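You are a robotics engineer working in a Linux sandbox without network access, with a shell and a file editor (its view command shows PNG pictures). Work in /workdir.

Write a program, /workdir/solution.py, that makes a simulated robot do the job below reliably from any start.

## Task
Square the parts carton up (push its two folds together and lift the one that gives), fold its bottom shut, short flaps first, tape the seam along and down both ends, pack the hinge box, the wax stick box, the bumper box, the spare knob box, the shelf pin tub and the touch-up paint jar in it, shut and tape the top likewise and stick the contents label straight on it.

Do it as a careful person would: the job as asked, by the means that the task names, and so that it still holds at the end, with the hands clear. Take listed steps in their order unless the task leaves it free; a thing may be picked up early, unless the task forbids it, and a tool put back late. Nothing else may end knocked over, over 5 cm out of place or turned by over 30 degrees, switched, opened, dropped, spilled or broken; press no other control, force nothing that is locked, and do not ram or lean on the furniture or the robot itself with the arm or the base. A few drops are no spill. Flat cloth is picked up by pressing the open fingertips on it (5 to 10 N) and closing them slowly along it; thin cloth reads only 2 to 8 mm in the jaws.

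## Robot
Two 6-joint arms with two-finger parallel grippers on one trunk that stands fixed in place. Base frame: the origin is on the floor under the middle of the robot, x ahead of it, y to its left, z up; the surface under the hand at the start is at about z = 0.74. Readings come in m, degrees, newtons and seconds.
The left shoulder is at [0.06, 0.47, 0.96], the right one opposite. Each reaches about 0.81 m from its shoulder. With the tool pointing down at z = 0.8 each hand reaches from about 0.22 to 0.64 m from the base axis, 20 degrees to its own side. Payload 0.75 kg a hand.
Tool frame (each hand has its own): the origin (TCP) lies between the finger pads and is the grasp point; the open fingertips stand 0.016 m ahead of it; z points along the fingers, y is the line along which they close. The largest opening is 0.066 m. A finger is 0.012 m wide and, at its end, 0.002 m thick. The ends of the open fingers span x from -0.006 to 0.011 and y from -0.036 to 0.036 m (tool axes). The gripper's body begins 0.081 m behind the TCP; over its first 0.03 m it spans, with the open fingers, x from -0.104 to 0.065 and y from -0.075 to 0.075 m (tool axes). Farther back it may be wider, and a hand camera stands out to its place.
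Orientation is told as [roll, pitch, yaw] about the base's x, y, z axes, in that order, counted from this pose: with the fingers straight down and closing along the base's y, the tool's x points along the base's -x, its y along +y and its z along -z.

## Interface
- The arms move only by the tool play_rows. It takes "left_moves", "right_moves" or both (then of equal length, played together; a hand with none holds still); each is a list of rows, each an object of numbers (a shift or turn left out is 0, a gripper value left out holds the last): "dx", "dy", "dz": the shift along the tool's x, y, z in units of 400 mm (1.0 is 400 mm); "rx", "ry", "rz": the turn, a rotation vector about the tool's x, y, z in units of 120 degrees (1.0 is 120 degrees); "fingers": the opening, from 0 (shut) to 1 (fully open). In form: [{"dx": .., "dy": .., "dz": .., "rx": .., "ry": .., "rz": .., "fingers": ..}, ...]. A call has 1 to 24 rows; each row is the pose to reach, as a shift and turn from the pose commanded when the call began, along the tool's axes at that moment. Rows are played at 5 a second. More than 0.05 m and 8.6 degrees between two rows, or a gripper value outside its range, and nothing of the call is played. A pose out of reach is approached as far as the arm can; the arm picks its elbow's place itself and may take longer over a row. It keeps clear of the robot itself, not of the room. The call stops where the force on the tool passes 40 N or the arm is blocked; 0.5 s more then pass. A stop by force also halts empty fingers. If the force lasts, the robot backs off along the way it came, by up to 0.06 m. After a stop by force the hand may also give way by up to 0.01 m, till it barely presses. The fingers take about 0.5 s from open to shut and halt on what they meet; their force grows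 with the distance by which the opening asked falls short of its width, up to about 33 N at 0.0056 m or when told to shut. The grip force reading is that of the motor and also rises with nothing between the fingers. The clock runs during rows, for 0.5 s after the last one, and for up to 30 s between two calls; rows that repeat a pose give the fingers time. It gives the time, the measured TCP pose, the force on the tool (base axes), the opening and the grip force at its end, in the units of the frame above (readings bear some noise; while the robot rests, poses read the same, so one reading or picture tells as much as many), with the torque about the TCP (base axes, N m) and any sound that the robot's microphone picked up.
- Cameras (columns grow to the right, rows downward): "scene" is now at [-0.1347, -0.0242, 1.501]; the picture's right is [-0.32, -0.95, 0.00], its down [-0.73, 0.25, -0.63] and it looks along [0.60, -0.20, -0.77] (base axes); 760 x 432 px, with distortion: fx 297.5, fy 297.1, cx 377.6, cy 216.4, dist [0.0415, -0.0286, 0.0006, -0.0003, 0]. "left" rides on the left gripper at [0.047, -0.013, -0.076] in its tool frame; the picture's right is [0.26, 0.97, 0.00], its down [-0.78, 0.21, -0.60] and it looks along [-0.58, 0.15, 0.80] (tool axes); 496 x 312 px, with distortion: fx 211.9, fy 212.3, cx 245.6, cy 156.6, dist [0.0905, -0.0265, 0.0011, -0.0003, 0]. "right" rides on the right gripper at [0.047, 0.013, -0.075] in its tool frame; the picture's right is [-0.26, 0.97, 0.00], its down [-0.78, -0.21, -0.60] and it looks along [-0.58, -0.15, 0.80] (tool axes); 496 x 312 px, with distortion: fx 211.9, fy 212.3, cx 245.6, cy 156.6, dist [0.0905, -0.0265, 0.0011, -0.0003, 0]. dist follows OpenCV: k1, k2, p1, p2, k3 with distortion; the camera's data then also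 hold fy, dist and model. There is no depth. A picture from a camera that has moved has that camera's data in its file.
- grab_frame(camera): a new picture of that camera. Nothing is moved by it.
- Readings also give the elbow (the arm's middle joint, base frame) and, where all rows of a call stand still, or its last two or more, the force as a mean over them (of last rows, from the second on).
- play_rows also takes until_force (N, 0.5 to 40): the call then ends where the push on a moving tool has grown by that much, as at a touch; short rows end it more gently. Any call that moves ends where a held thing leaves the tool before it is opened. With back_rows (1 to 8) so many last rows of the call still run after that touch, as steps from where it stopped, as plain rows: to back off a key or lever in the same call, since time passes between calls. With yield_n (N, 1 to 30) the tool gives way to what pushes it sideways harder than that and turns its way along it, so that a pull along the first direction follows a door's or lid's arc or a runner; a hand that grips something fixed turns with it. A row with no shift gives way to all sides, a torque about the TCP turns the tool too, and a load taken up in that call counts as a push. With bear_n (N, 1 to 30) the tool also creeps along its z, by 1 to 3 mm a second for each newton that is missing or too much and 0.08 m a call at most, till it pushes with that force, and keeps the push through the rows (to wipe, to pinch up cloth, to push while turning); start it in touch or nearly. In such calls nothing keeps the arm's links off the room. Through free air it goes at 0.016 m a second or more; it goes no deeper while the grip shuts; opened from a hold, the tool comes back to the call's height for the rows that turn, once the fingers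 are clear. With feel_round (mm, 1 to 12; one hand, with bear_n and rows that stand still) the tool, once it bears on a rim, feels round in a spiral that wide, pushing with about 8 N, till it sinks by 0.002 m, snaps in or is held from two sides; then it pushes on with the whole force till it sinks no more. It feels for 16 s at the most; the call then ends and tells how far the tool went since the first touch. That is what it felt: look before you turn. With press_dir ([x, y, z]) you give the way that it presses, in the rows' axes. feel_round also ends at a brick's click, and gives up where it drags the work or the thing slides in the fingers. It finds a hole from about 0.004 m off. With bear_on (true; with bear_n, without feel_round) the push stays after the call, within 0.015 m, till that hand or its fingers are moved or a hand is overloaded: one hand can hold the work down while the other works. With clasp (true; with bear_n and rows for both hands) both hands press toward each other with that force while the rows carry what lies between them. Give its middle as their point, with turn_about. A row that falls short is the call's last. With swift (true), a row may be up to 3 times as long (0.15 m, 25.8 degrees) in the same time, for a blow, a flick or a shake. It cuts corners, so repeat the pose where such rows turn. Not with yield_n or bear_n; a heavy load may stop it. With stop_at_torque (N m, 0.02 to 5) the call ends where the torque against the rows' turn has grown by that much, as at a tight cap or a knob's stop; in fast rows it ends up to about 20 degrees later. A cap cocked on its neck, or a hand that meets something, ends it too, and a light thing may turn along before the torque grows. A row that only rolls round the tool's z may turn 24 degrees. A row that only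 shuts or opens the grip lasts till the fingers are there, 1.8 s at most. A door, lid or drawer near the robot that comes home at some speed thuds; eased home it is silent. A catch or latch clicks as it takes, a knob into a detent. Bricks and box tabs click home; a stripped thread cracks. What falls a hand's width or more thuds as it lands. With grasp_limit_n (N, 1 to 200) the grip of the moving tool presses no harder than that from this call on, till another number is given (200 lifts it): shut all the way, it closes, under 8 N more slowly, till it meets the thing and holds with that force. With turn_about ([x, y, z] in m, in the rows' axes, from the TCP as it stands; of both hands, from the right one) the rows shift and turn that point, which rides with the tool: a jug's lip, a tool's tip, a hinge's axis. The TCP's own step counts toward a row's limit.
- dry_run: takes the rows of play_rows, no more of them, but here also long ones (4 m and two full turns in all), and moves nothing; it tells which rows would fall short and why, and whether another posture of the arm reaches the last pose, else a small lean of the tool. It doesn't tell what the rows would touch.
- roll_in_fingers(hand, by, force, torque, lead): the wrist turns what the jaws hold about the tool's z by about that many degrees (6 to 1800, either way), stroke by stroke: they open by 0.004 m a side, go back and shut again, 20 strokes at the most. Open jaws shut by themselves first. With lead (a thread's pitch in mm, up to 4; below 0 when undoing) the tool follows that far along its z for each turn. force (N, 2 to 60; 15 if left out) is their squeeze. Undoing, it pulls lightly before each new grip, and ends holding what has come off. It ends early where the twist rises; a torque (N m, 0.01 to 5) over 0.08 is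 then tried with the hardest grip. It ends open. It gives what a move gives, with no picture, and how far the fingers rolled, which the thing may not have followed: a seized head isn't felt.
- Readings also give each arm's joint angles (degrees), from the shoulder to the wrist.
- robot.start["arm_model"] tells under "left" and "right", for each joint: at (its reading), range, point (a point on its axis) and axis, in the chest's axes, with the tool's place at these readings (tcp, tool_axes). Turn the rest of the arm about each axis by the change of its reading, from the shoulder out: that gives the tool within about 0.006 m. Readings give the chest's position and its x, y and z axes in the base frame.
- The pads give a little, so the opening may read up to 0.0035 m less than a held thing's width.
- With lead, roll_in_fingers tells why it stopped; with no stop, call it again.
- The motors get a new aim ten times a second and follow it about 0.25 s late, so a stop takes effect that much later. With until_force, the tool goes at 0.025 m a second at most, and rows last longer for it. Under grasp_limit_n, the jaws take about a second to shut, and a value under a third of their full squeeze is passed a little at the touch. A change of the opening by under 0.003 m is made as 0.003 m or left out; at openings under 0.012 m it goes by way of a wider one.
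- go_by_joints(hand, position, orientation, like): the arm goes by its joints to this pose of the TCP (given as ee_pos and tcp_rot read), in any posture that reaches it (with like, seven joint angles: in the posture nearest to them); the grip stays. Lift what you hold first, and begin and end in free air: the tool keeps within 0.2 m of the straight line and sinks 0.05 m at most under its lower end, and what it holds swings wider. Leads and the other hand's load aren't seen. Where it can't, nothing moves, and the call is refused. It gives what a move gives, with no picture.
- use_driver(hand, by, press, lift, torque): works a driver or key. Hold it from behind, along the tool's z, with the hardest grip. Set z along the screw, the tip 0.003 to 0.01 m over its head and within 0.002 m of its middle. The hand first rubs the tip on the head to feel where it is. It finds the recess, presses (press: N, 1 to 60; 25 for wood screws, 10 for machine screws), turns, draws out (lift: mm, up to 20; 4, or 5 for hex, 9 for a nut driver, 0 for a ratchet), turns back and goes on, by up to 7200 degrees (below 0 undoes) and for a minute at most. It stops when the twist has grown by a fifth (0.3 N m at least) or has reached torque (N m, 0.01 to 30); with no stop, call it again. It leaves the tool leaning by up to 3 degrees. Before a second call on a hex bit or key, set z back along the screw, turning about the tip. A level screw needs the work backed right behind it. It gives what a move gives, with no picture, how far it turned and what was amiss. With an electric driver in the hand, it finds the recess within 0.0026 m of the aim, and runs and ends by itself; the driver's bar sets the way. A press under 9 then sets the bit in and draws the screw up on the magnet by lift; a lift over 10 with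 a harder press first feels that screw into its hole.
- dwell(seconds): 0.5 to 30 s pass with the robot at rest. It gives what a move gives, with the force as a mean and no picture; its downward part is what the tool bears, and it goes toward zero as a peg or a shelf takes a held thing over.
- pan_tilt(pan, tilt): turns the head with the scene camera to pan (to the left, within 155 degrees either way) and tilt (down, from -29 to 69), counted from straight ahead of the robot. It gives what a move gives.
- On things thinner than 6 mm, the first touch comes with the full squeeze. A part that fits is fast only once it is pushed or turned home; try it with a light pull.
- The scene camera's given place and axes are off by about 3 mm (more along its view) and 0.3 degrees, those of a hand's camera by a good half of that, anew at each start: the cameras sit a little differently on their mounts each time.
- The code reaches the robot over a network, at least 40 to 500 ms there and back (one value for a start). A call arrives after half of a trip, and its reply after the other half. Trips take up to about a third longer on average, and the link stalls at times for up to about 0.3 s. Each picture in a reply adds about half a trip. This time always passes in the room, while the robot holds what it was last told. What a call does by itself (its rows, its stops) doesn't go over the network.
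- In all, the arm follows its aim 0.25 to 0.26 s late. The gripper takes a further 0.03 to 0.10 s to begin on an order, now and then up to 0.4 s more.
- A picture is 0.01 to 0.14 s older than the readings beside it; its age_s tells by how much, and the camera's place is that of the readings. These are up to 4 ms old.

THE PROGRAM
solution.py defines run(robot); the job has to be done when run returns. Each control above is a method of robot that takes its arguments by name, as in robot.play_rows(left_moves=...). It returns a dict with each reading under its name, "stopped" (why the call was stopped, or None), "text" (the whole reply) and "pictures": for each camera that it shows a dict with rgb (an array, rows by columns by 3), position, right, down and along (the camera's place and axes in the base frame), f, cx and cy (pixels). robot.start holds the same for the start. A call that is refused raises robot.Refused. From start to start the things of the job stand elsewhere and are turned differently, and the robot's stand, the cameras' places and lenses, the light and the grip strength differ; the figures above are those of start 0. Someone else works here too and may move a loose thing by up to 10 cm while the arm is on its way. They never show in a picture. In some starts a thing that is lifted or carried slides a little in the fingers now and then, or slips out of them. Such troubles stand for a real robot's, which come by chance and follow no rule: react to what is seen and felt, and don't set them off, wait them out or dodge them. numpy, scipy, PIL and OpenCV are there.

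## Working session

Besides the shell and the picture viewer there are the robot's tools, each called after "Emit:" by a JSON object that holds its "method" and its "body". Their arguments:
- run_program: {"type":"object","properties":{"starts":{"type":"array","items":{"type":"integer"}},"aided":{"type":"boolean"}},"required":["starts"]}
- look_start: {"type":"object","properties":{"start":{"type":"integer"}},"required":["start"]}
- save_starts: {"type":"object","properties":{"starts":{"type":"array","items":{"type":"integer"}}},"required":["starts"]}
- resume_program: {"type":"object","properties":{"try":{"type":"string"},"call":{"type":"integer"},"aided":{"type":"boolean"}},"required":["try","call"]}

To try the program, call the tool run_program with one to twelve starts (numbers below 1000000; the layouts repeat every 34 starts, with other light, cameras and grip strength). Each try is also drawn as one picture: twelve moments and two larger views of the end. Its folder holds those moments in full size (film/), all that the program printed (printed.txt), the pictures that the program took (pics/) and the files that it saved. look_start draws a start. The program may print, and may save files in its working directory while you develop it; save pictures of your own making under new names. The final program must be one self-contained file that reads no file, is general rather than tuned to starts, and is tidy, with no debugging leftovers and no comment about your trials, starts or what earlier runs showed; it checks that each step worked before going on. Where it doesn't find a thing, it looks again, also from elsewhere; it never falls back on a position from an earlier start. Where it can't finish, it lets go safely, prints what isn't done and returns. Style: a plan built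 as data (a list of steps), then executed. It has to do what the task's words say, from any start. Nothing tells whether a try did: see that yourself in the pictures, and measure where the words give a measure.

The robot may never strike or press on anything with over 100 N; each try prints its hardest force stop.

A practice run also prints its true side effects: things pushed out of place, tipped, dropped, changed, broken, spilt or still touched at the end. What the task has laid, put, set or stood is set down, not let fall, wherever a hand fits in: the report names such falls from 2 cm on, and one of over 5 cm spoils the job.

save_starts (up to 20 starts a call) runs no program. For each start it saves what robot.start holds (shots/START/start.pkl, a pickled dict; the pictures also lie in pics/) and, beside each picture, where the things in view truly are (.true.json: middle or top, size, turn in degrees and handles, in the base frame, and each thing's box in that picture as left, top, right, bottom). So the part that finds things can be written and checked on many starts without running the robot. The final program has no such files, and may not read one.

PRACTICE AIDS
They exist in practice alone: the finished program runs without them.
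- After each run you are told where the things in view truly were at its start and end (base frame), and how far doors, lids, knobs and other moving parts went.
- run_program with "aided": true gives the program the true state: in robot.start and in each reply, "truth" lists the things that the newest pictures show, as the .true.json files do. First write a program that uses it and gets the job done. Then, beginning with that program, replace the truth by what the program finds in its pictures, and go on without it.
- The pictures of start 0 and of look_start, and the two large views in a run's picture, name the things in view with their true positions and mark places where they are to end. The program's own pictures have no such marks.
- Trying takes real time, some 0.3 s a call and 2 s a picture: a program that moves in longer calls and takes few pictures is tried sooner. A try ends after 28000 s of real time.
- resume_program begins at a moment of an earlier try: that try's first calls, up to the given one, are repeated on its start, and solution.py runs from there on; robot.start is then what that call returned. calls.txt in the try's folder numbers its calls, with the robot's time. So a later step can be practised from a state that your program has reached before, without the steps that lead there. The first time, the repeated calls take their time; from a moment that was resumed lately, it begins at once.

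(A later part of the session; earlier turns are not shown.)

```bash
cd /workdir && cat src/things.py src/carton.py src/ways.py src/calib.py
```

```text
# ---------------------------------------------------------------- the other things of the job

HINGES, WAX, BUMPERS, KNOB, TUB, JAR = ("hinge box", "wax stick box", "bumper box", "spare knob box", "shelf pin tub",
                                        "touch-up paint jar")
ITEMS = {HINGES: ("blue", (0.078, 0.044, 0.040)), WAX: ("orange", (0.075, 0.032, 0.022)), BUMPERS: ("yellow", (0.062, 0.040, 0.020)),
         KNOB: ("green", (0.046, 0.042, 0.040)), TUB: ("grey", (0.041, 0.041, 0.034)), JAR: ("grey", (0.041, 0.041, 0.042))}


class Item:
    """A thing to pack: the middle of its underside and the direction of its length."""

    def __init__(self, name, foot, yaw, size=None):
        self.name, self.foot, self.yaw = name, np.array(foot, float), yaw
        self.tint, self.round = ITEMS[name][0], name in (TUB, JAR)
        self.size = vec(*ITEMS[name][1]) if size is None else size

    def blocks(self):
        middle = self.foot + self.size[2] / 2 * Z
        if self.round:
            return [block(middle, self.size * [0.92, 0.38, 1], rot(Z, a)) for a in (0, 45, 90, 135)]
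        return [block(middle, self.size, rot(Z, self.yaw))]

    def points(self):
        if self.round:
            return np.vstack([ring(self.foot, 0.019), ring(self.foot + self.size[2] * Z, 0.0205)])
        return corners(self.blocks()[0])

    def symmetries(self):
        turns = range(0, 360, 20) if self.round else range(0, 360, 90 if self.name == KNOB else 180)
        return [Item(self.name, self.foot, wrap(self.yaw + turn), self.size[[1, 0, 2]] if turn % 180 == 90 else self.size) for turn in turns]

    def fingers(self, spare):
        return min(1.0, (self.size[1] + spare) / FULL_OPENING)

    def grip(self, tilt, along=0.0):
        """Tool pose in the item's frame, closing across it and leaning back along it by tilt."""
        return vec(along, 0, max(0.019 - 0.00012 * abs(tilt), self.size[2] - 0.015)), rot(Y, -tilt) @ DOWN

    def balls(self, grip):
        r = min(self.size[1:]) / 2
        reach = self.size / 2 - r
        centres = np.array([vec(x, y, self.size[2] / 2) for x in (-reach[0], 0, reach[0]) for y in (-reach[1], reach[1])])
        return np.column_stack([(centres - grip[0]) @ grip[1], np.full(len(centres), 1.15 * r)])


Berth = namedtuple("Berth", "first last across level tilt offset")
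BERTHS = {WAX: Berth(-0.066, -0.079, 0.004, 0.007, -12, 0.0225), BUMPERS: Berth(0.072, 0.086, -0.008, 0.007, 36, -0.016),
          HINGES: Berth(0.002, 0.002, -0.042, 0.006, 8, 0), JAR: Berth(-0.022, -0.022, 0.042, 0.005, 4, 0),
          TUB: Berth(0.044, 0.028, 0.042, 0.006, 22, 0), KNOB: Berth(0.002, 0.002, -0.042, 0.046, 8, 0)}


def packing_grip(item):
    return item.grip(BERTHS[item.name].tilt, BERTHS[item.name].offset)


def square_grips(item):
    return [item.grip(tilt) for tilt in (0, 15, -15, 28, -28, 40, 50)]


def slanting_grips(item):
    """Grips for the edge of an arm's reach: the item rights itself between the fingers."""
    return [(p + abs(side) * 0.0002 * Z, rot(Z, turn) @ rot(X, side) @ axes)
            for p, axes in map(item.grip, (20, 35, 48)) for turn in (-30, -15, 0, 15, 30) for side in (-14, 0, 14)]


def placed(grip, origin, axes):
    """The tool pose for a grip on a thing whose frame has this origin and these axes."""
    return origin + axes @ grip[0], axes @ grip[1]


def raised(pose, by):
    return pose[0] + by * Z, pose[1]


LABEL, LABEL_LEVEL = vec(0.114, 0.076), TABLE + 0.075


class Feeder:
    """The label feeder, given by the middle of its label and the direction from the label's free edge inward."""

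    def __init__(self, middle, yaw):
        self.middle, self.yaw, self.axes = vec(*middle[:2], LABEL_LEVEL), yaw, rot(Z, yaw)

    def blocks(self):
        return [block(self.middle + self.axes @ vec(0.026, 0, -0.0375), (0.12, 0.12, 0.075), self.axes)]

    def label_blocks(self):
        return [block(self.middle, (*LABEL, 0.002), self.axes)]


ROLLER, HUB, GUN_LEVEL = vec(0.2355, -0.0348, 0), vec(0.1326, 0.0264, 0.0245), TABLE + 0.029
GUN_RED = np.vstack([ring(HUB, 0.036), corners(block((0.006, 0, 0.001), (0.126, 0.018, 0.032)))])
GUN_GRIP = (vec(0.06, 0, -0.005), aim(0, 90, 180))
GUN_BALLS = np.array([(x, 0, 0, 0.018) for x in np.linspace(-0.05, 0.08, 6)]
                     + [(*(vec(0.1326, 0.0264, 0) + 0.026 * heading(a)), 0.031) for a in range(0, 360, 60)]
                     + [(0.2376, -0.0348, z, 0.0125) for z in (-0.016, 0, 0.016)] + [(0.2, -0.02, 0, 0.02)])


def in_tool(balls, grip):
    return np.column_stack([(balls[:, :3] - grip[0]) @ grip[1], balls[:, 3]])


class Gun:
    """The tape gun lying on its side: the middle of its handle and the direction from there toward the roller."""

    def __init__(self, handle, yaw):
        self.handle, self.yaw, self.axes = vec(*handle[:2], GUN_LEVEL), yaw, rot(Z, yaw)

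    def blocks(self):
        return [block(self.handle + self.axes @ centre, size, self.axes)
                for centre, size in ((vec(0.01, 0, 0), (0.14, 0.02, 0.036)), (vec(0.165, 0.017, 0), (0.17, 0.125, 0.058)))]


# ---------------------------------------------------------------- the carton

LENGTH, WIDTH, HEIGHT, BOARD = 0.24, 0.17, 0.101, 0.004
LONG_FLAP, SHORT_FLAP = 0.085, 0.082


def tip(p, R):
    """The tool pose that puts the fingertips at p."""
    return p - 0.016 * R[:, 2], R


# The dark lines on the flat carton: the slots between its flaps, its creases and the edges that face the robot.
FLAT_LINES = np.array([(x, y, TABLE + z) for x, y, z in (
    (-0.035, 0.052, 0.011), (-0.035, 0.128, 0.011), (-0.035, -0.052, 0.011), (-0.035, -0.128, 0.011),
    (-0.2, 0.047, 0.008), (-0.04, 0.047, 0.012), (-0.2, -0.047, 0.008), (-0.04, -0.047, 0.012),
    (-0.03, 0.051, 0.013), (0.2, 0.051, 0.013), (-0.03, -0.051, 0.013), (0.2, -0.051, 0.013),
    (-0.2, -0.134, 0.005), (0.2, -0.136, 0.007), (-0.206, -0.13, 0.004), (-0.206, 0.13, 0.004))])


class Flat:
    """The carton lying flat: its middle and the direction from its left fold to its right one."""

    def __init__(self, middle, yaw):
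        self.middle, self.yaw, self.along = vec(*middle[:2], TABLE), yaw, heading(yaw)

    def at(self, along, across=0.0, up=0.0):
        return self.middle + rot(Z, self.yaw) @ vec(along, across, up)

    def blocks(self):
        return [block(self.at(0, 0, 0.007), (LENGTH + WIDTH, 0.272, 0.014), rot(Z, self.yaw))]


class Carton:
    """The carton standing upright: the middle of its upper rim, its long direction and its upper flaps' angles."""

    def __init__(self, middle, along, flaps=(0, 0), shear=0.0):
        self.middle, self.along = np.array(middle, float), unit(vec(*along[:2], 0))
        self.across = np.cross(Z, self.along)
        self.short, self.long = flaps
        self.shear = shear

    def at(self, along, across, up=0.0):
        return self.middle + (along + across * np.tan(np.radians(self.shear))) * self.along + across * self.across + up * Z

    def hinge(self, kind, side):
        """Middle of an upper flap's crease, and the way in which that flap folds."""
        if kind == "short":
            return self.at(side * (LENGTH / 2 + 0.001), 0, -BOARD), -side * rot(Z, -self.shear) @ self.along
        return self.at(0, side * (WIDTH / 2 + 0.001)), -side * self.across

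    def blocks(self, kinds=("short", "long")):
        R = np.column_stack([self.along, self.across, Z])
        depth = self.middle[2] - TABLE
        out = []
        for kind, span, reach, angle in (("short", WIDTH, SHORT_FLAP, self.short), ("long", LENGTH, LONG_FLAP, self.long)):
            for side in (1, -1):
                hinge, inward = self.hinge(kind, side)
                edge = np.cross(Z, inward)
                out.append(block(vec(*hinge[:2], (TABLE + hinge[2]) / 2), (BOARD, span, hinge[2] - TABLE), np.column_stack([inward, edge, Z])))
                if kind in kinds:
                    R = rot(edge, angle) @ np.column_stack([inward, edge, Z])
                    out.append(block(hinge + reach / 2 * R[:, 2], (BOARD, span - 0.005, reach), R))
        return out


def on_flap(hinge, inward, angle, radius, off=0.0):
    """The point at radius from a flap's crease, off its outer face, when it is folded by angle."""
    c, s = np.cos(np.radians(angle)), np.sin(np.radians(angle))
    return hinge + radius * (c * Z + s * inward) + off * (s * Z - c * inward)


# ---------------------------------------------------------------- the hands' ways, given the things' places

L, R = HANDS


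def joined(*ways):
    """Ways for both hands, one after the other."""
    return {hand: sum((way[hand] for way in ways), []) for hand in HANDS}


def clasp(point, az, roll, gap=0.0, force=0.0):
    """Both hands on the carton's end walls: the left one is a pivot, the right one's two fingertips turn it."""
    u = heading(az)
    up, lean = rot(u, roll) @ Z, np.radians(6 * np.cos(np.radians(roll)))
    z = -np.cos(lean) * u - np.sin(lean) * up
    left, right = aim(az, 7), frame(z, np.cross(z, up))
    reach = (LENGTH / 2 + BOARD + 0.001 + gap) * u
    return {L: [(*tip(point - reach + 0.004 * left[:, 0], left), force * u)],
            R: [(*tip(point + reach - 0.002 * right[:, 0], right), -force * u)]}


def flap_ways(K, kind, first, last, effort=1.0):
    """Both hands' shut fingertips push a pair of flaps from one angle to another, against each other."""
    az, ways = azimuth(K.along), {}
    if kind == "short":
        hands = {L: (-1, aim(az - K.shear, 60)), R: (1, aim(az - K.shear + 180, 60))}
        radii, moments, shift = [0.068, 0.05], [0, 0.3, 0.35, 0.12], 0.0
    else:
        hands = {L: (1, aim(az - 28, 42, 90)), R: (-1, aim(az + 91, 55, 180))}
        radii, moments, shift = [0.066, 0.066], [0, 0.4, 0.45, 0.3], -0.055
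    for hand, (side, axes) in hands.items():
        hinge, inward = K.hinge(kind, side)
        ways[hand] = []
        for angle in np.linspace(first, last, int(abs(last - first) / 12) + 2):
            radius, moment = np.interp(angle, [60, 110], radii), np.interp(angle, [-3, 15, 45, 90], moments)
            point = on_flap(hinge + shift * K.along, inward, angle, radius, 0.006)
            ways[hand].append((*tip(point, axes), on_flap(0, inward, angle, 0, -effort * moment / radius)))
    return ways


def hold_way(K):
    """The left hand's open fingertips press one long flap each."""
    axes = aim(azimuth(K.along), 50)
    return [(*tip(K.at(-0.07, 0, up), axes), -force * Z) for up, force in ((0.085, 0), (0.05, 0), (0.03, 3), (0.004, 14))]


def side_hold_way(K):
    """The left hand holds the carton down beside the seam."""
    axes = aim(azimuth(K.along) - 45, 27, -90)
    return [(*tip(K.at(-0.068, across, up), axes), -force * Z) for across, up, force in ((0.08, 0.04, 0), (0.06, 0.015, 0), (0.06, 0.004, 12))]


def gun_pose(K, grip, along, up, lean, twist=0.0, push=(0, 0)):
    """The tool pose that puts the roller over the seam; the gun leans forward by lean and pushes along and down."""
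    c, s = np.cos(np.radians(lean)), np.sin(np.radians(lean))
    x, y = s * K.along - c * Z, c * K.along + s * Z
    axes = rot(K.along, -twist) @ np.column_stack([x, y, np.cross(x, y)])
    return (*placed(grip, K.at(along, 0, up) - axes @ ROLLER, axes), push[0] * K.along - push[1] * Z)


def tape_ways(K, grip):
    """The roller's way in parts: to the far wall, up it, along the first of the seam, along the rest, down the near wall, away."""
    low = K.middle[2] < TABLE + 0.15
    tail, start, end, twist = (0.043, -60, 66, 14) if low else (0.055, -66, 75, 0)
    parts = ([(0.16, -tail + 0.01, start), (0.14, -tail, start)],
             [(0.134, -tail, start, 0, (-5, 0)), (0.134, -0.008, start, 0, (-5, 0)), (0.145, 0.02, -40), (0.108, 0.025, 0)],
             [(0.108, 0.012, 0, 0, (0, 6)), (0.03, 0.012, 5, 0, (0, 6))],
             [(-0.108, 0.012, 10, 0, (0, 6)), (-0.115, 0.025, 25), (-0.15, 0.015, 56, twist / 3), (-0.148, -0.014, end, twist / 2)],
             [(-0.134, -0.014, end, twist / 2, (5, 0)), (-0.134, -tail - 0.003, end, twist, (5, 0))],
             [(-0.155, -tail, end - 5, twist), (-0.16, -0.025, 50, twist / 2), (-0.16, 0, 35), (-0.16, 0.03, 20), (-0.16, 0.07, 10)])
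    return [[gun_pose(K, grip, *point) for point in part] for part in parts]


REST = {"left": (vec(0.30, 0.46, 1.05), DOWN), "right": (vec(0.26, -0.66, 1.10), DOWN)}
CALIBRATION_POSES = {
    "left": [((0.51, 0.0, 0.95), (-40, 50, 80)), ((0.28, -0.09, 0.95), (-50, 60, 90)), ((0.32, 0.09, 0.95), (-180, 70, -90)),
             ((0.29, -0.12, 0.95), (-10, 20, 110)), ((0.36, -0.05, 0.98), (-130, 20, -110)),
             ((0.33, -0.03, 0.97), (-80, 40, -110)), ((0.28, -0.11, 0.96), (-100, 70, -110))],
    "right": [((0.27, -0.59, 0.96), (130, 70, 40)), ((0.49, -0.56, 0.96), (90, 40, 30)), ((0.28, -0.26, 0.96), (170, 80, 110)),
              ((0.29, -0.57, 1.03), (60, 40, 110)), ((0.29, -0.44, 1.0), (-50, 40, -100)),
              ((0.51, -0.16, 0.96), (-20, 90, 60)), ((0.46, -0.28, 0.97), (110, 40, -120))]}
```

```bash
cd /workdir && cat src/vision.py src/finding.py; sed -n 1,75p src/cam.py
```

```text
# ---------------------------------------------------------------- fitting shapes to pictures

# A tint is the least of some sums of a pixel's redness, blueness and lightness, counted from those of the bench, and one.
TINTS = {"blue": [(0, 2.0, 0, -0.4)], "green": [(-1.7, 0, 0, 0), (-1.7, -1.7, 0, 0)], "yellow": [(0, -1.8, 0, 0), (-2.7, -1.8, 0, 0)],
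         "orange": [(3.3, 0, 0, -0.1)], "red": [(1.1, 1.1, 0, -0.15), (2.0, 0, 0, -0.3)], "grey": [(0, 4.5, 0, 0), (0, -4.5, 0, 3.0)],
         "white": [(0, 4.5, 0, 0), (0, -4.5, 0, 3.0), (0, 0, 1.0, 0.7)], "wood": [(4, 0, 0, 1.3), (-4, 0, 0, 1.4), (0, 4, 0, 1.6), (0, -6, 0, 1.4)]}


class Sight(View):
    """A view that knows its colours and where the arms stand in its way."""

    def __init__(self, view, balls):
        self.__dict__.update(view.__dict__)
        self.balls, self.maps = balls, {}
        logs = np.log(cv2.GaussianBlur(self.rgb.astype(np.float32), (0, 0), 0.6) + 8)
        red, blue, light = logs[..., 0] - logs[..., 1], logs[..., 2] - logs[..., 1], logs.mean(2)
        wood = (np.abs(red - 0.24) < 0.16) & (np.abs(blue + 0.42) < 0.18) & (light > 4.4)
        usual = (0.215, -0.39, 4.95)
        self.red, self.blue, self.light = (m - (np.median(m[wood]) if wood.mean() > 0.05 else u) for m, u in zip((red, blue, light), usual))

    def tint(self, name):
        """How much each pixel has of a colour, from 0 to 1."""
        if name not in self.maps:
            sums = [a * self.red + b * self.blue + c * self.light + d for a, b, c, d in TINTS[name]]
            self.maps[name] = np.clip(np.min(sums, 0), 0, 1).astype(np.float32)
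        return self.maps[name]

    def sees(self, points, blocks=()):
        """Which points lie in the picture, with neither an arm nor one of the blocks before them."""
        rays = points - self.p
        far = np.linalg.norm(rays, axis=1)
        rays = rays / far[:, None]
        centres, radii = self.balls[0] - self.p, self.balls[1] + 0.003
        along = rays @ centres.T
        hidden = ((centres ** 2).sum(1) - along ** 2 < radii ** 2) & (along > 0) & (along < far[:, None])
        seen = self.shows(self.project(points), 3) & ~hidden[:, np.linalg.norm(centres, axis=1) > radii + 0.004].any(1)
        for centre, R, half in blocks:
            ends = (np.stack([-half, half])[:, None] - (self.p - centre) @ R) / (rays @ R + 1e-12)
            enter, leave = ends.min(0).max(1), ends.max(0).min(1)
            seen &= ~((enter < leave) & (enter > 0) & (enter < far - 0.012))
        return seen


def corners(b):
    return b[0] + (np.array([(x, y, z) for x in (-1, 1) for y in (-1, 1) for z in (-1, 1)]) * b[2]) @ b[1].T


def ring(centre, radius, axes=np.eye(3)):
    return centre + radius * np.array([heading(a) for a in range(0, 360, 20)]) @ axes.T


def outline(view, points, first=0):
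    """The edges round a convex part, as pairs of indices counted from first."""
    hull = first + cv2.convexHull(view.project(points).astype(np.float32), returnPoints=False)[:, 0]
    return list(zip(hull, np.roll(hull, -1)))


def edge_points(view, points, edges, blocks=(), spacing=4.0):
    """Visible places along the edges: their weights on the points, their pixels and the edges' normals there."""
    pixels, rows, directions = view.project(points), [], []
    for a, b in edges:
        n = int(np.clip(np.linalg.norm(pixels[a] - pixels[b]) / spacing, 1, 24))
        weights = np.zeros((n, len(points)))
        weights[:, b] = (np.arange(n) + 0.5) / n
        weights[:, a] = 1 - weights[:, b]
        rows.append(weights)
        directions += [points[b] - points[a]] * n
    weights = np.vstack(rows)
    seen = view.sees(weights @ points, blocks)
    places = weights[seen] @ points
    at = view.project(places)
    along = view.project(places + 0.01 * np.array(directions)[seen]) - at
    return weights[seen], at, along[:, ::-1] * [1, -1] / (np.linalg.norm(along, axis=1)[:, None] + 1e-9)


def edge_strength(view, tint, at, normals, offsets):
    """How much like an edge the picture is at offsets (half a pixel apart) along the normals.

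    For a tint that is its fall toward the outside, for "line" a dark line, for "any" a step or line in the brightness."""
    wide = np.r_[offsets[0] - np.arange(4, 0, -1) / 2, offsets, offsets[-1] + np.arange(1, 5) / 2]
    across = at[:, None] + wide[:, None] * normals[:, None]
    image, along = view.tint(tint) if tint in TINTS else view.light, normals[:, None, ::-1] * [1, -1]
    profile = np.mean([view.sample(image, across + k * along) for k in ((-1, 0, 1) if tint in TINTS else (-2, -1, 0, 1, 2))], 0)
    step = profile[:, 2:-6] - profile[:, 6:-2]
    if tint in TINTS:
        return np.maximum(step, 0)
    line = (profile[:, :-8] + profile[:, 8:]) / 2 - profile[:, 4:-4]
    return 4 * np.tanh((np.hypot(step, line) if tint == "any" else 1.5 * np.maximum(line, 0)) / 0.6)


def fit_shape(shape, edges, x, spread, views, reaches, blocks=lambda x: ()):
    """Parameters near x for which the points shape(x) fit the pictures, and the share of their edges that is found there.

    edges(view, points) gives pairs of a tint and its edges; reaches are the ever shorter distances searched, in metres."""
    x, first = np.array(x, float), np.array(x, float)

    def misfit(x, found):
        points = shape(x)
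        return np.concatenate([((view.project(weights @ points) - at) * normals).sum(1) for view, weights, at, normals in found] + [np.zeros(0)])

    for reach in reaches:
        points, found, looked = shape(x), [], 0
        for view in views:
            span = np.ceil(2 * max(1.5, reach * view.f[0] / np.linalg.norm(points.mean(0) - view.p))) / 2
            offsets = np.arange(-span, span + 0.1, 0.5)
            for tint, pairs in edges(view, points):
                weights, at, normals = edge_points(view, points, pairs, blocks(x))
                looked += len(at)
                if len(at):
                    strength = edge_strength(view, tint, at, normals, offsets)
                    best = (strength * np.exp(-0.7 * (offsets / span) ** 2)).argmax(1)
                    near = strength ** 4 * (np.abs(offsets - offsets[best, None]) < 1.6)
                    good = strength[np.arange(len(at)), best] > 0.17
                    shift = (near @ offsets) / (near.sum(1) + 1e-12)
                    found.append((view, weights[good], (at + shift[:, None] * normals)[good], normals[good]))
        for _ in range(4):
            off = misfit(x, found)
            slopes = np.column_stack([(misfit(x + 0.02 * step, found) - off) / 0.02 for step in np.diag(spread)])
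            weighted = slopes.T / (1 + (off / max(0.7, span / 4)) ** 2)
            x -= spread * np.linalg.solve(weighted @ slopes + np.eye(len(x)), weighted @ off + (x - first) / spread)
    return x, float((np.abs(misfit(x, found)) < 1.3).sum() / max(looked, 12))


def in_and_around(view, points):
    """Pixels within the outline of the points, and in a band round it."""
    hull = cv2.convexHull(view.project(points).astype(np.float32))[:, 0]
    middle, rim = hull.mean(0), np.vstack([hull + k * (np.roll(hull, 1, 0) - hull) for k in (0, 0.33, 0.67)])
    return (middle + np.array(k)[:, None, None] * (rim - middle) for k in ((0.3, 0.55, 0.7, 0.82), (1.3, 1.5)))


def match(top, xs, ys, plus, minus, yaws):
    """Place, yaw and score at which a top view is highest at the points plus and lowest at the points minus."""
    step, best = xs[1] - xs[0], []
    points = np.vstack([plus, minus])
    weights = np.r_[np.full(len(plus), 1 / len(plus)), np.full(len(minus), -1 / len(minus))]
    half = int(np.linalg.norm(points[:, :2], axis=1).max() / step) + 2
    for yaw in yaws:
        template = np.zeros((2 * half + 1,) * 2, np.float32)
        np.add.at(template, tuple(np.round((points @ rot(Z, yaw).T)[:, :2] / step).astype(int).T + half), weights)
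        score = cv2.filter2D(top, -1, template, borderType=cv2.BORDER_CONSTANT)
        i, j = np.unravel_index(score.argmax(), score.shape)
        best.append((float(score[i, j]), xs[i], ys[j], yaw))
    return vec(*max(best)[1:]), max(best)[0]


def grid(low, high, step):
    return np.arange(low[0], high[0], step), np.arange(low[1], high[1], step)


def border(size, count=16):
    """Points round a level rectangle."""
    ends = corners(block(np.zeros(3), (*size, 0)))[[0, 2, 6, 4]]
    return np.vstack([np.linspace(a, b, count, endpoint=False) for a, b in zip(ends, np.roll(ends, 1, 0))])


def peaks(image, count, apart):
    """Indices of the highest places of an image."""
    rows, columns = np.nonzero((image == ndimage.maximum_filter(image, apart)) & (image > 0.08))
    return sorted(zip(rows, columns), key=lambda at: -image[at])[:count]


# ---------------------------------------------------------------- finding the things

def fit_item(item, views, reaches=(0.012, 0.006, 0.003), blocks=()):
    """The item moved to where the pictures show it, and how well it fits there."""
    def moved(x):
        return Item(item.name, vec(x[0], x[1], item.foot[2]), x[2], item.size)

    x, share = fit_shape(lambda x: moved(x).points(), lambda view, points: [(item.tint, outline(view, points))],
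                         [*item.foot[:2], item.yaw], vec(0.02, 0.02, 0.01 if item.round else 30), views, reaches, lambda x: blocks)
    return moved(x), share


def likeness(item, view):
    """How well the picture's colours agree with the item standing there, from 0 to about 1."""
    inner, outer = in_and_around(view, item.points())
    own, around = (view.sample(view.tint(item.tint), pixels) for pixels in (inner, outer))
    if item.round:
        pale = np.clip(0.5 + 5 * (view.sample(view.light, inner)[2:].mean() + 0.25), 0, 1)
        return (own.mean() - around.mean()) * (pale if item.name == TUB else 1 - pale)
    filled = np.maximum(own, view.sample(view.tint("grey"), inner)).mean()
    return min(1.0, own.mean() / 0.3) * filled - around.mean()


def find_item(name, view, low, high, level=TABLE, blocks=()):
    """The likeliest place of an item between two corners of the bench, and how sure that is."""
    sample = Item(name, np.zeros(3), 0)
    xs, ys = grid(low, high, 0.004)
    top = view.top_view(view.tint(sample.tint), xs, ys, level + sample.size[2] / 2)
    blobs = cv2.GaussianBlur(top, (0, 0), 3.5) - 0.8 * cv2.GaussianBlur(top, (0, 0), 9)
    options = [(0.0, sample)]
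    for i, j in peaks(blobs, 8, 11):
        item = Item(name, vec(xs[i], ys[j], level), 0)
        if not view.sees(item.points(), blocks).any():
            continue
        for step, turns in ((0.013, range(0, 180, 22)), (0.007, range(0, 180, 22)), (0.004, (-11, 0, 11))):
            item = max((Item(name, item.foot + vec(dx, dy, 0), item.yaw + turn) for turn in ([0] if item.round else turns)
                        for dx in (-step, 0, step) for dy in (-step, 0, step)), key=lambda guess: likeness(guess, view))
        for turn in (0, 90) if name == KNOB else (0,):
            fitted, share = fit_item(Item(name, item.foot, item.yaw + turn), [view], blocks=blocks)
            options.append((share * likeness(fitted, view), fitted))
    return max(options, key=lambda option: option[0])[::-1]


def level_shape(points):
    """The function that places points by x, y and yaw."""
    return lambda x: vec(x[0], x[1], 0) + points @ about_z(np.radians(x[2])).T


LEVEL_SPREAD = vec(0.02, 0.02, 10)


def find_label(view, low, high):
    xs, ys = grid(low, high, 0.003)
    x, score = match(view.top_view(view.tint("white"), xs, ys, LABEL_LEVEL), xs, ys, border(LABEL - 0.01), border(LABEL + 0.016), range(-44, 45, 4))
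    return Feeder(x, x[2]), score


def fit_label(feeder, views):
    sheet = level_shape(border(LABEL, 1) + LABEL_LEVEL * Z)
    x, share = fit_shape(sheet, lambda view, points: [("white", outline(view, points))], [*feeder.middle[:2], feeder.yaw],
                         LEVEL_SPREAD, views, (0.008, 0.004, 0.002))
    return Feeder(x, x[2]), share


def find_gun(view, low, high):
    xs, ys = grid(low, high, 0.003)
    plus = np.vstack([ring(HUB, 0.025), border((0.11, 0.006), 5) + 0.005 * X])
    minus = np.vstack([ring(HUB, 0.048), border((0.15, 0.075), 5)])
    x, score = match(view.top_view(view.tint("red"), xs, ys, GUN_LEVEL + 0.02), xs, ys, plus, minus, range(-60, 61, 4))
    return Gun(x, x[2]), score


def gun_edges(view, points):
    return [("red", outline(view, points[:18]) + outline(view, points[18:], 18))]


def fit_gun(gun, views):
    x, share = fit_shape(level_shape(GUN_RED + GUN_LEVEL * Z), gun_edges, [*gun.handle[:2], gun.yaw], LEVEL_SPREAD, views,
                         (0.012, 0.006, 0.003))
    return Gun(x, x[2]), share


def find_flat(view, low, high):
    xs, ys = grid(low, high, 0.002)
    light = view.top_view(view.light, xs, ys, TABLE + 0.011)
    dark = np.clip((cv2.GaussianBlur(light, (0, 0), 4) - light) / 0.1, -0.3, 1) * view.top_view(view.tint("wood"), xs, ys, TABLE + 0.011)
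    lines = np.vstack([np.linspace(a, b, 30) for a, b in FLAT_LINES.reshape(-1, 2, 3)])
    beside = np.vstack([lines + 0.011 * heading(a) for a in (45, 135, 225, 315)])
    x, score = match(cv2.GaussianBlur(dark, (0, 0), 1), xs, ys, lines, beside, np.arange(-135, -44, 1.5))
    return Flat(x, x[2]), score


def fit_flat(flat, views):
    pairs = [(k, k + 1) for k in range(0, len(FLAT_LINES), 2)]
    x, share = fit_shape(level_shape(FLAT_LINES), lambda view, points: [("line", pairs)], [*flat.middle[:2], flat.yaw],
                         LEVEL_SPREAD, views, (0.008, 0.004, 0.002))
    return Flat(x, x[2]), share


class Clutter:
    """A map of the bench that tells how far each place is from anything that lies there."""

    def __init__(self, views, front):
        self.xs, self.ys = grid((0.15, -0.35), (0.75, 0.85), 0.003)
        x, y = np.meshgrid(self.xs, self.ys, indexing="ij")
        points, bare = np.stack([x, y, np.full_like(x, TABLE + 0.003)], -1), np.zeros(x.shape, bool)
        taken = x < front
        for view in views:
            seen = view.sees(points.reshape(-1, 3)).reshape(x.shape)
            odd = np.max([view.tint(name) for name in ("blue", "green", "yellow", "red", "grey")] + [view.tint("orange") - 0.25], 0)
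            odd = view.sample(odd, view.project(points)) > 0.3
            taken, bare = taken | seen & odd, bare | seen & ~odd
        self.free = ndimage.distance_transform_edt(bare & ~taken) * 0.003

    def room(self, points):
        at = (np.asarray(points)[:, :2] - [self.xs[0], self.ys[0]]) / 0.003
        return float(ndimage.map_coordinates(self.free, at.T, order=1).min())


# ---------------------------------------------------------------- cameras

class View:
    """A picture with its camera model."""

    def __init__(self, picture):
        self.rgb = np.ascontiguousarray(picture["rgb"])
        self.height, self.width = self.rgb.shape[:2]
        self.p = np.array(picture["position"], float)
        u, _, vt = np.linalg.svd(np.column_stack([picture["right"], picture["down"], picture["along"]]))
        self.R = u @ vt
        self.f = vec(picture["f"], picture.get("fy", picture["f"]))
        self.centre = vec(picture["cx"], picture["cy"])
        self.dist = np.array(picture.get("dist", np.zeros(5)), float)

    def carry(self, old, new):
        """Move the camera with its hand from one tool pose to another."""
        R = new[1] @ old[1].T
        self.p, self.R = new[0] + R @ (self.p - old[0]), R @ self.R

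    def adjusted(self, fix):
        """The camera pose after a small shift (mm) and turn (degrees) on its mount."""
        return self.p + self.R @ fix[:3] / 1000, self.R @ turned(fix[3:])

    def _distort(self, x, y):
        k1, k2, p1, p2, k3 = self.dist
        r = np.minimum(x * x + y * y, 2.6)
        g = 1 + r * (k1 + r * (k2 + r * k3))
        return np.stack([x * g + 2 * p1 * x * y + p2 * (r + 2 * x * x),
                         y * g + p1 * (r + 2 * y * y) + 2 * p2 * x * y], -1)

    def project(self, points):
        c = (np.asarray(points, float) - self.p) @ self.R
        depth = np.maximum(c[..., 2], 1e-3)
        x, y = np.clip(c[..., 0] / depth, -4, 4), np.clip(c[..., 1] / depth, -4, 4)
        return np.where(c[..., 2:] > 0.01, self._distort(x, y) * self.f + self.centre, -1000.0)

    def local_rays(self, pixels):
        wanted = (np.asarray(pixels, float) - self.centre) / self.f
        n = wanted.copy()
        for _ in range(10):
            n = n + wanted - self._distort(n[..., 0], n[..., 1])
        return np.concatenate([n, np.ones_like(n[..., :1])], -1)

    def rays(self, pixels):
        return self.local_rays(pixels) @ self.R.T

    def on_plane(self, pixels, z):
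        d = self.rays(pixels)
        return self.p + d * ((z - self.p[2]) / d[..., 2:])

    def shows(self, pixels, margin=2):
        return np.all((pixels > margin) & (pixels < vec(self.width, self.height) - 1 - margin), -1)

    def sample(self, image, pixels):
        shape = pixels.shape[:-1]
        grid = np.clip(pixels, -10, 3000).astype(np.float32).reshape(shape[0], -1, 2)
        return cv2.remap(image, grid[..., 0], grid[..., 1], cv2.INTER_LINEAR).reshape(shape + image.shape[2:])

    def top_view(self, image, xs, ys, z=TABLE):
        """The image laid on a level plane; rows follow xs, columns ys."""
        x, y = np.meshgrid(xs, ys, indexing="ij")
        return self.sample(image, self.project(np.stack([x, y, np.full_like(x, z)], -1)))


# ---------------------------------------------------------------- calibration on the taped rectangle

MARK = vec(0.328, 0.438)


def blueness(view):
    rgb = view.rgb.astype(np.float32) + 6
    return cv2.GaussianBlur(np.log(rgb[..., 2] / rgb[..., 0]), (0, 0), 0.6)
```

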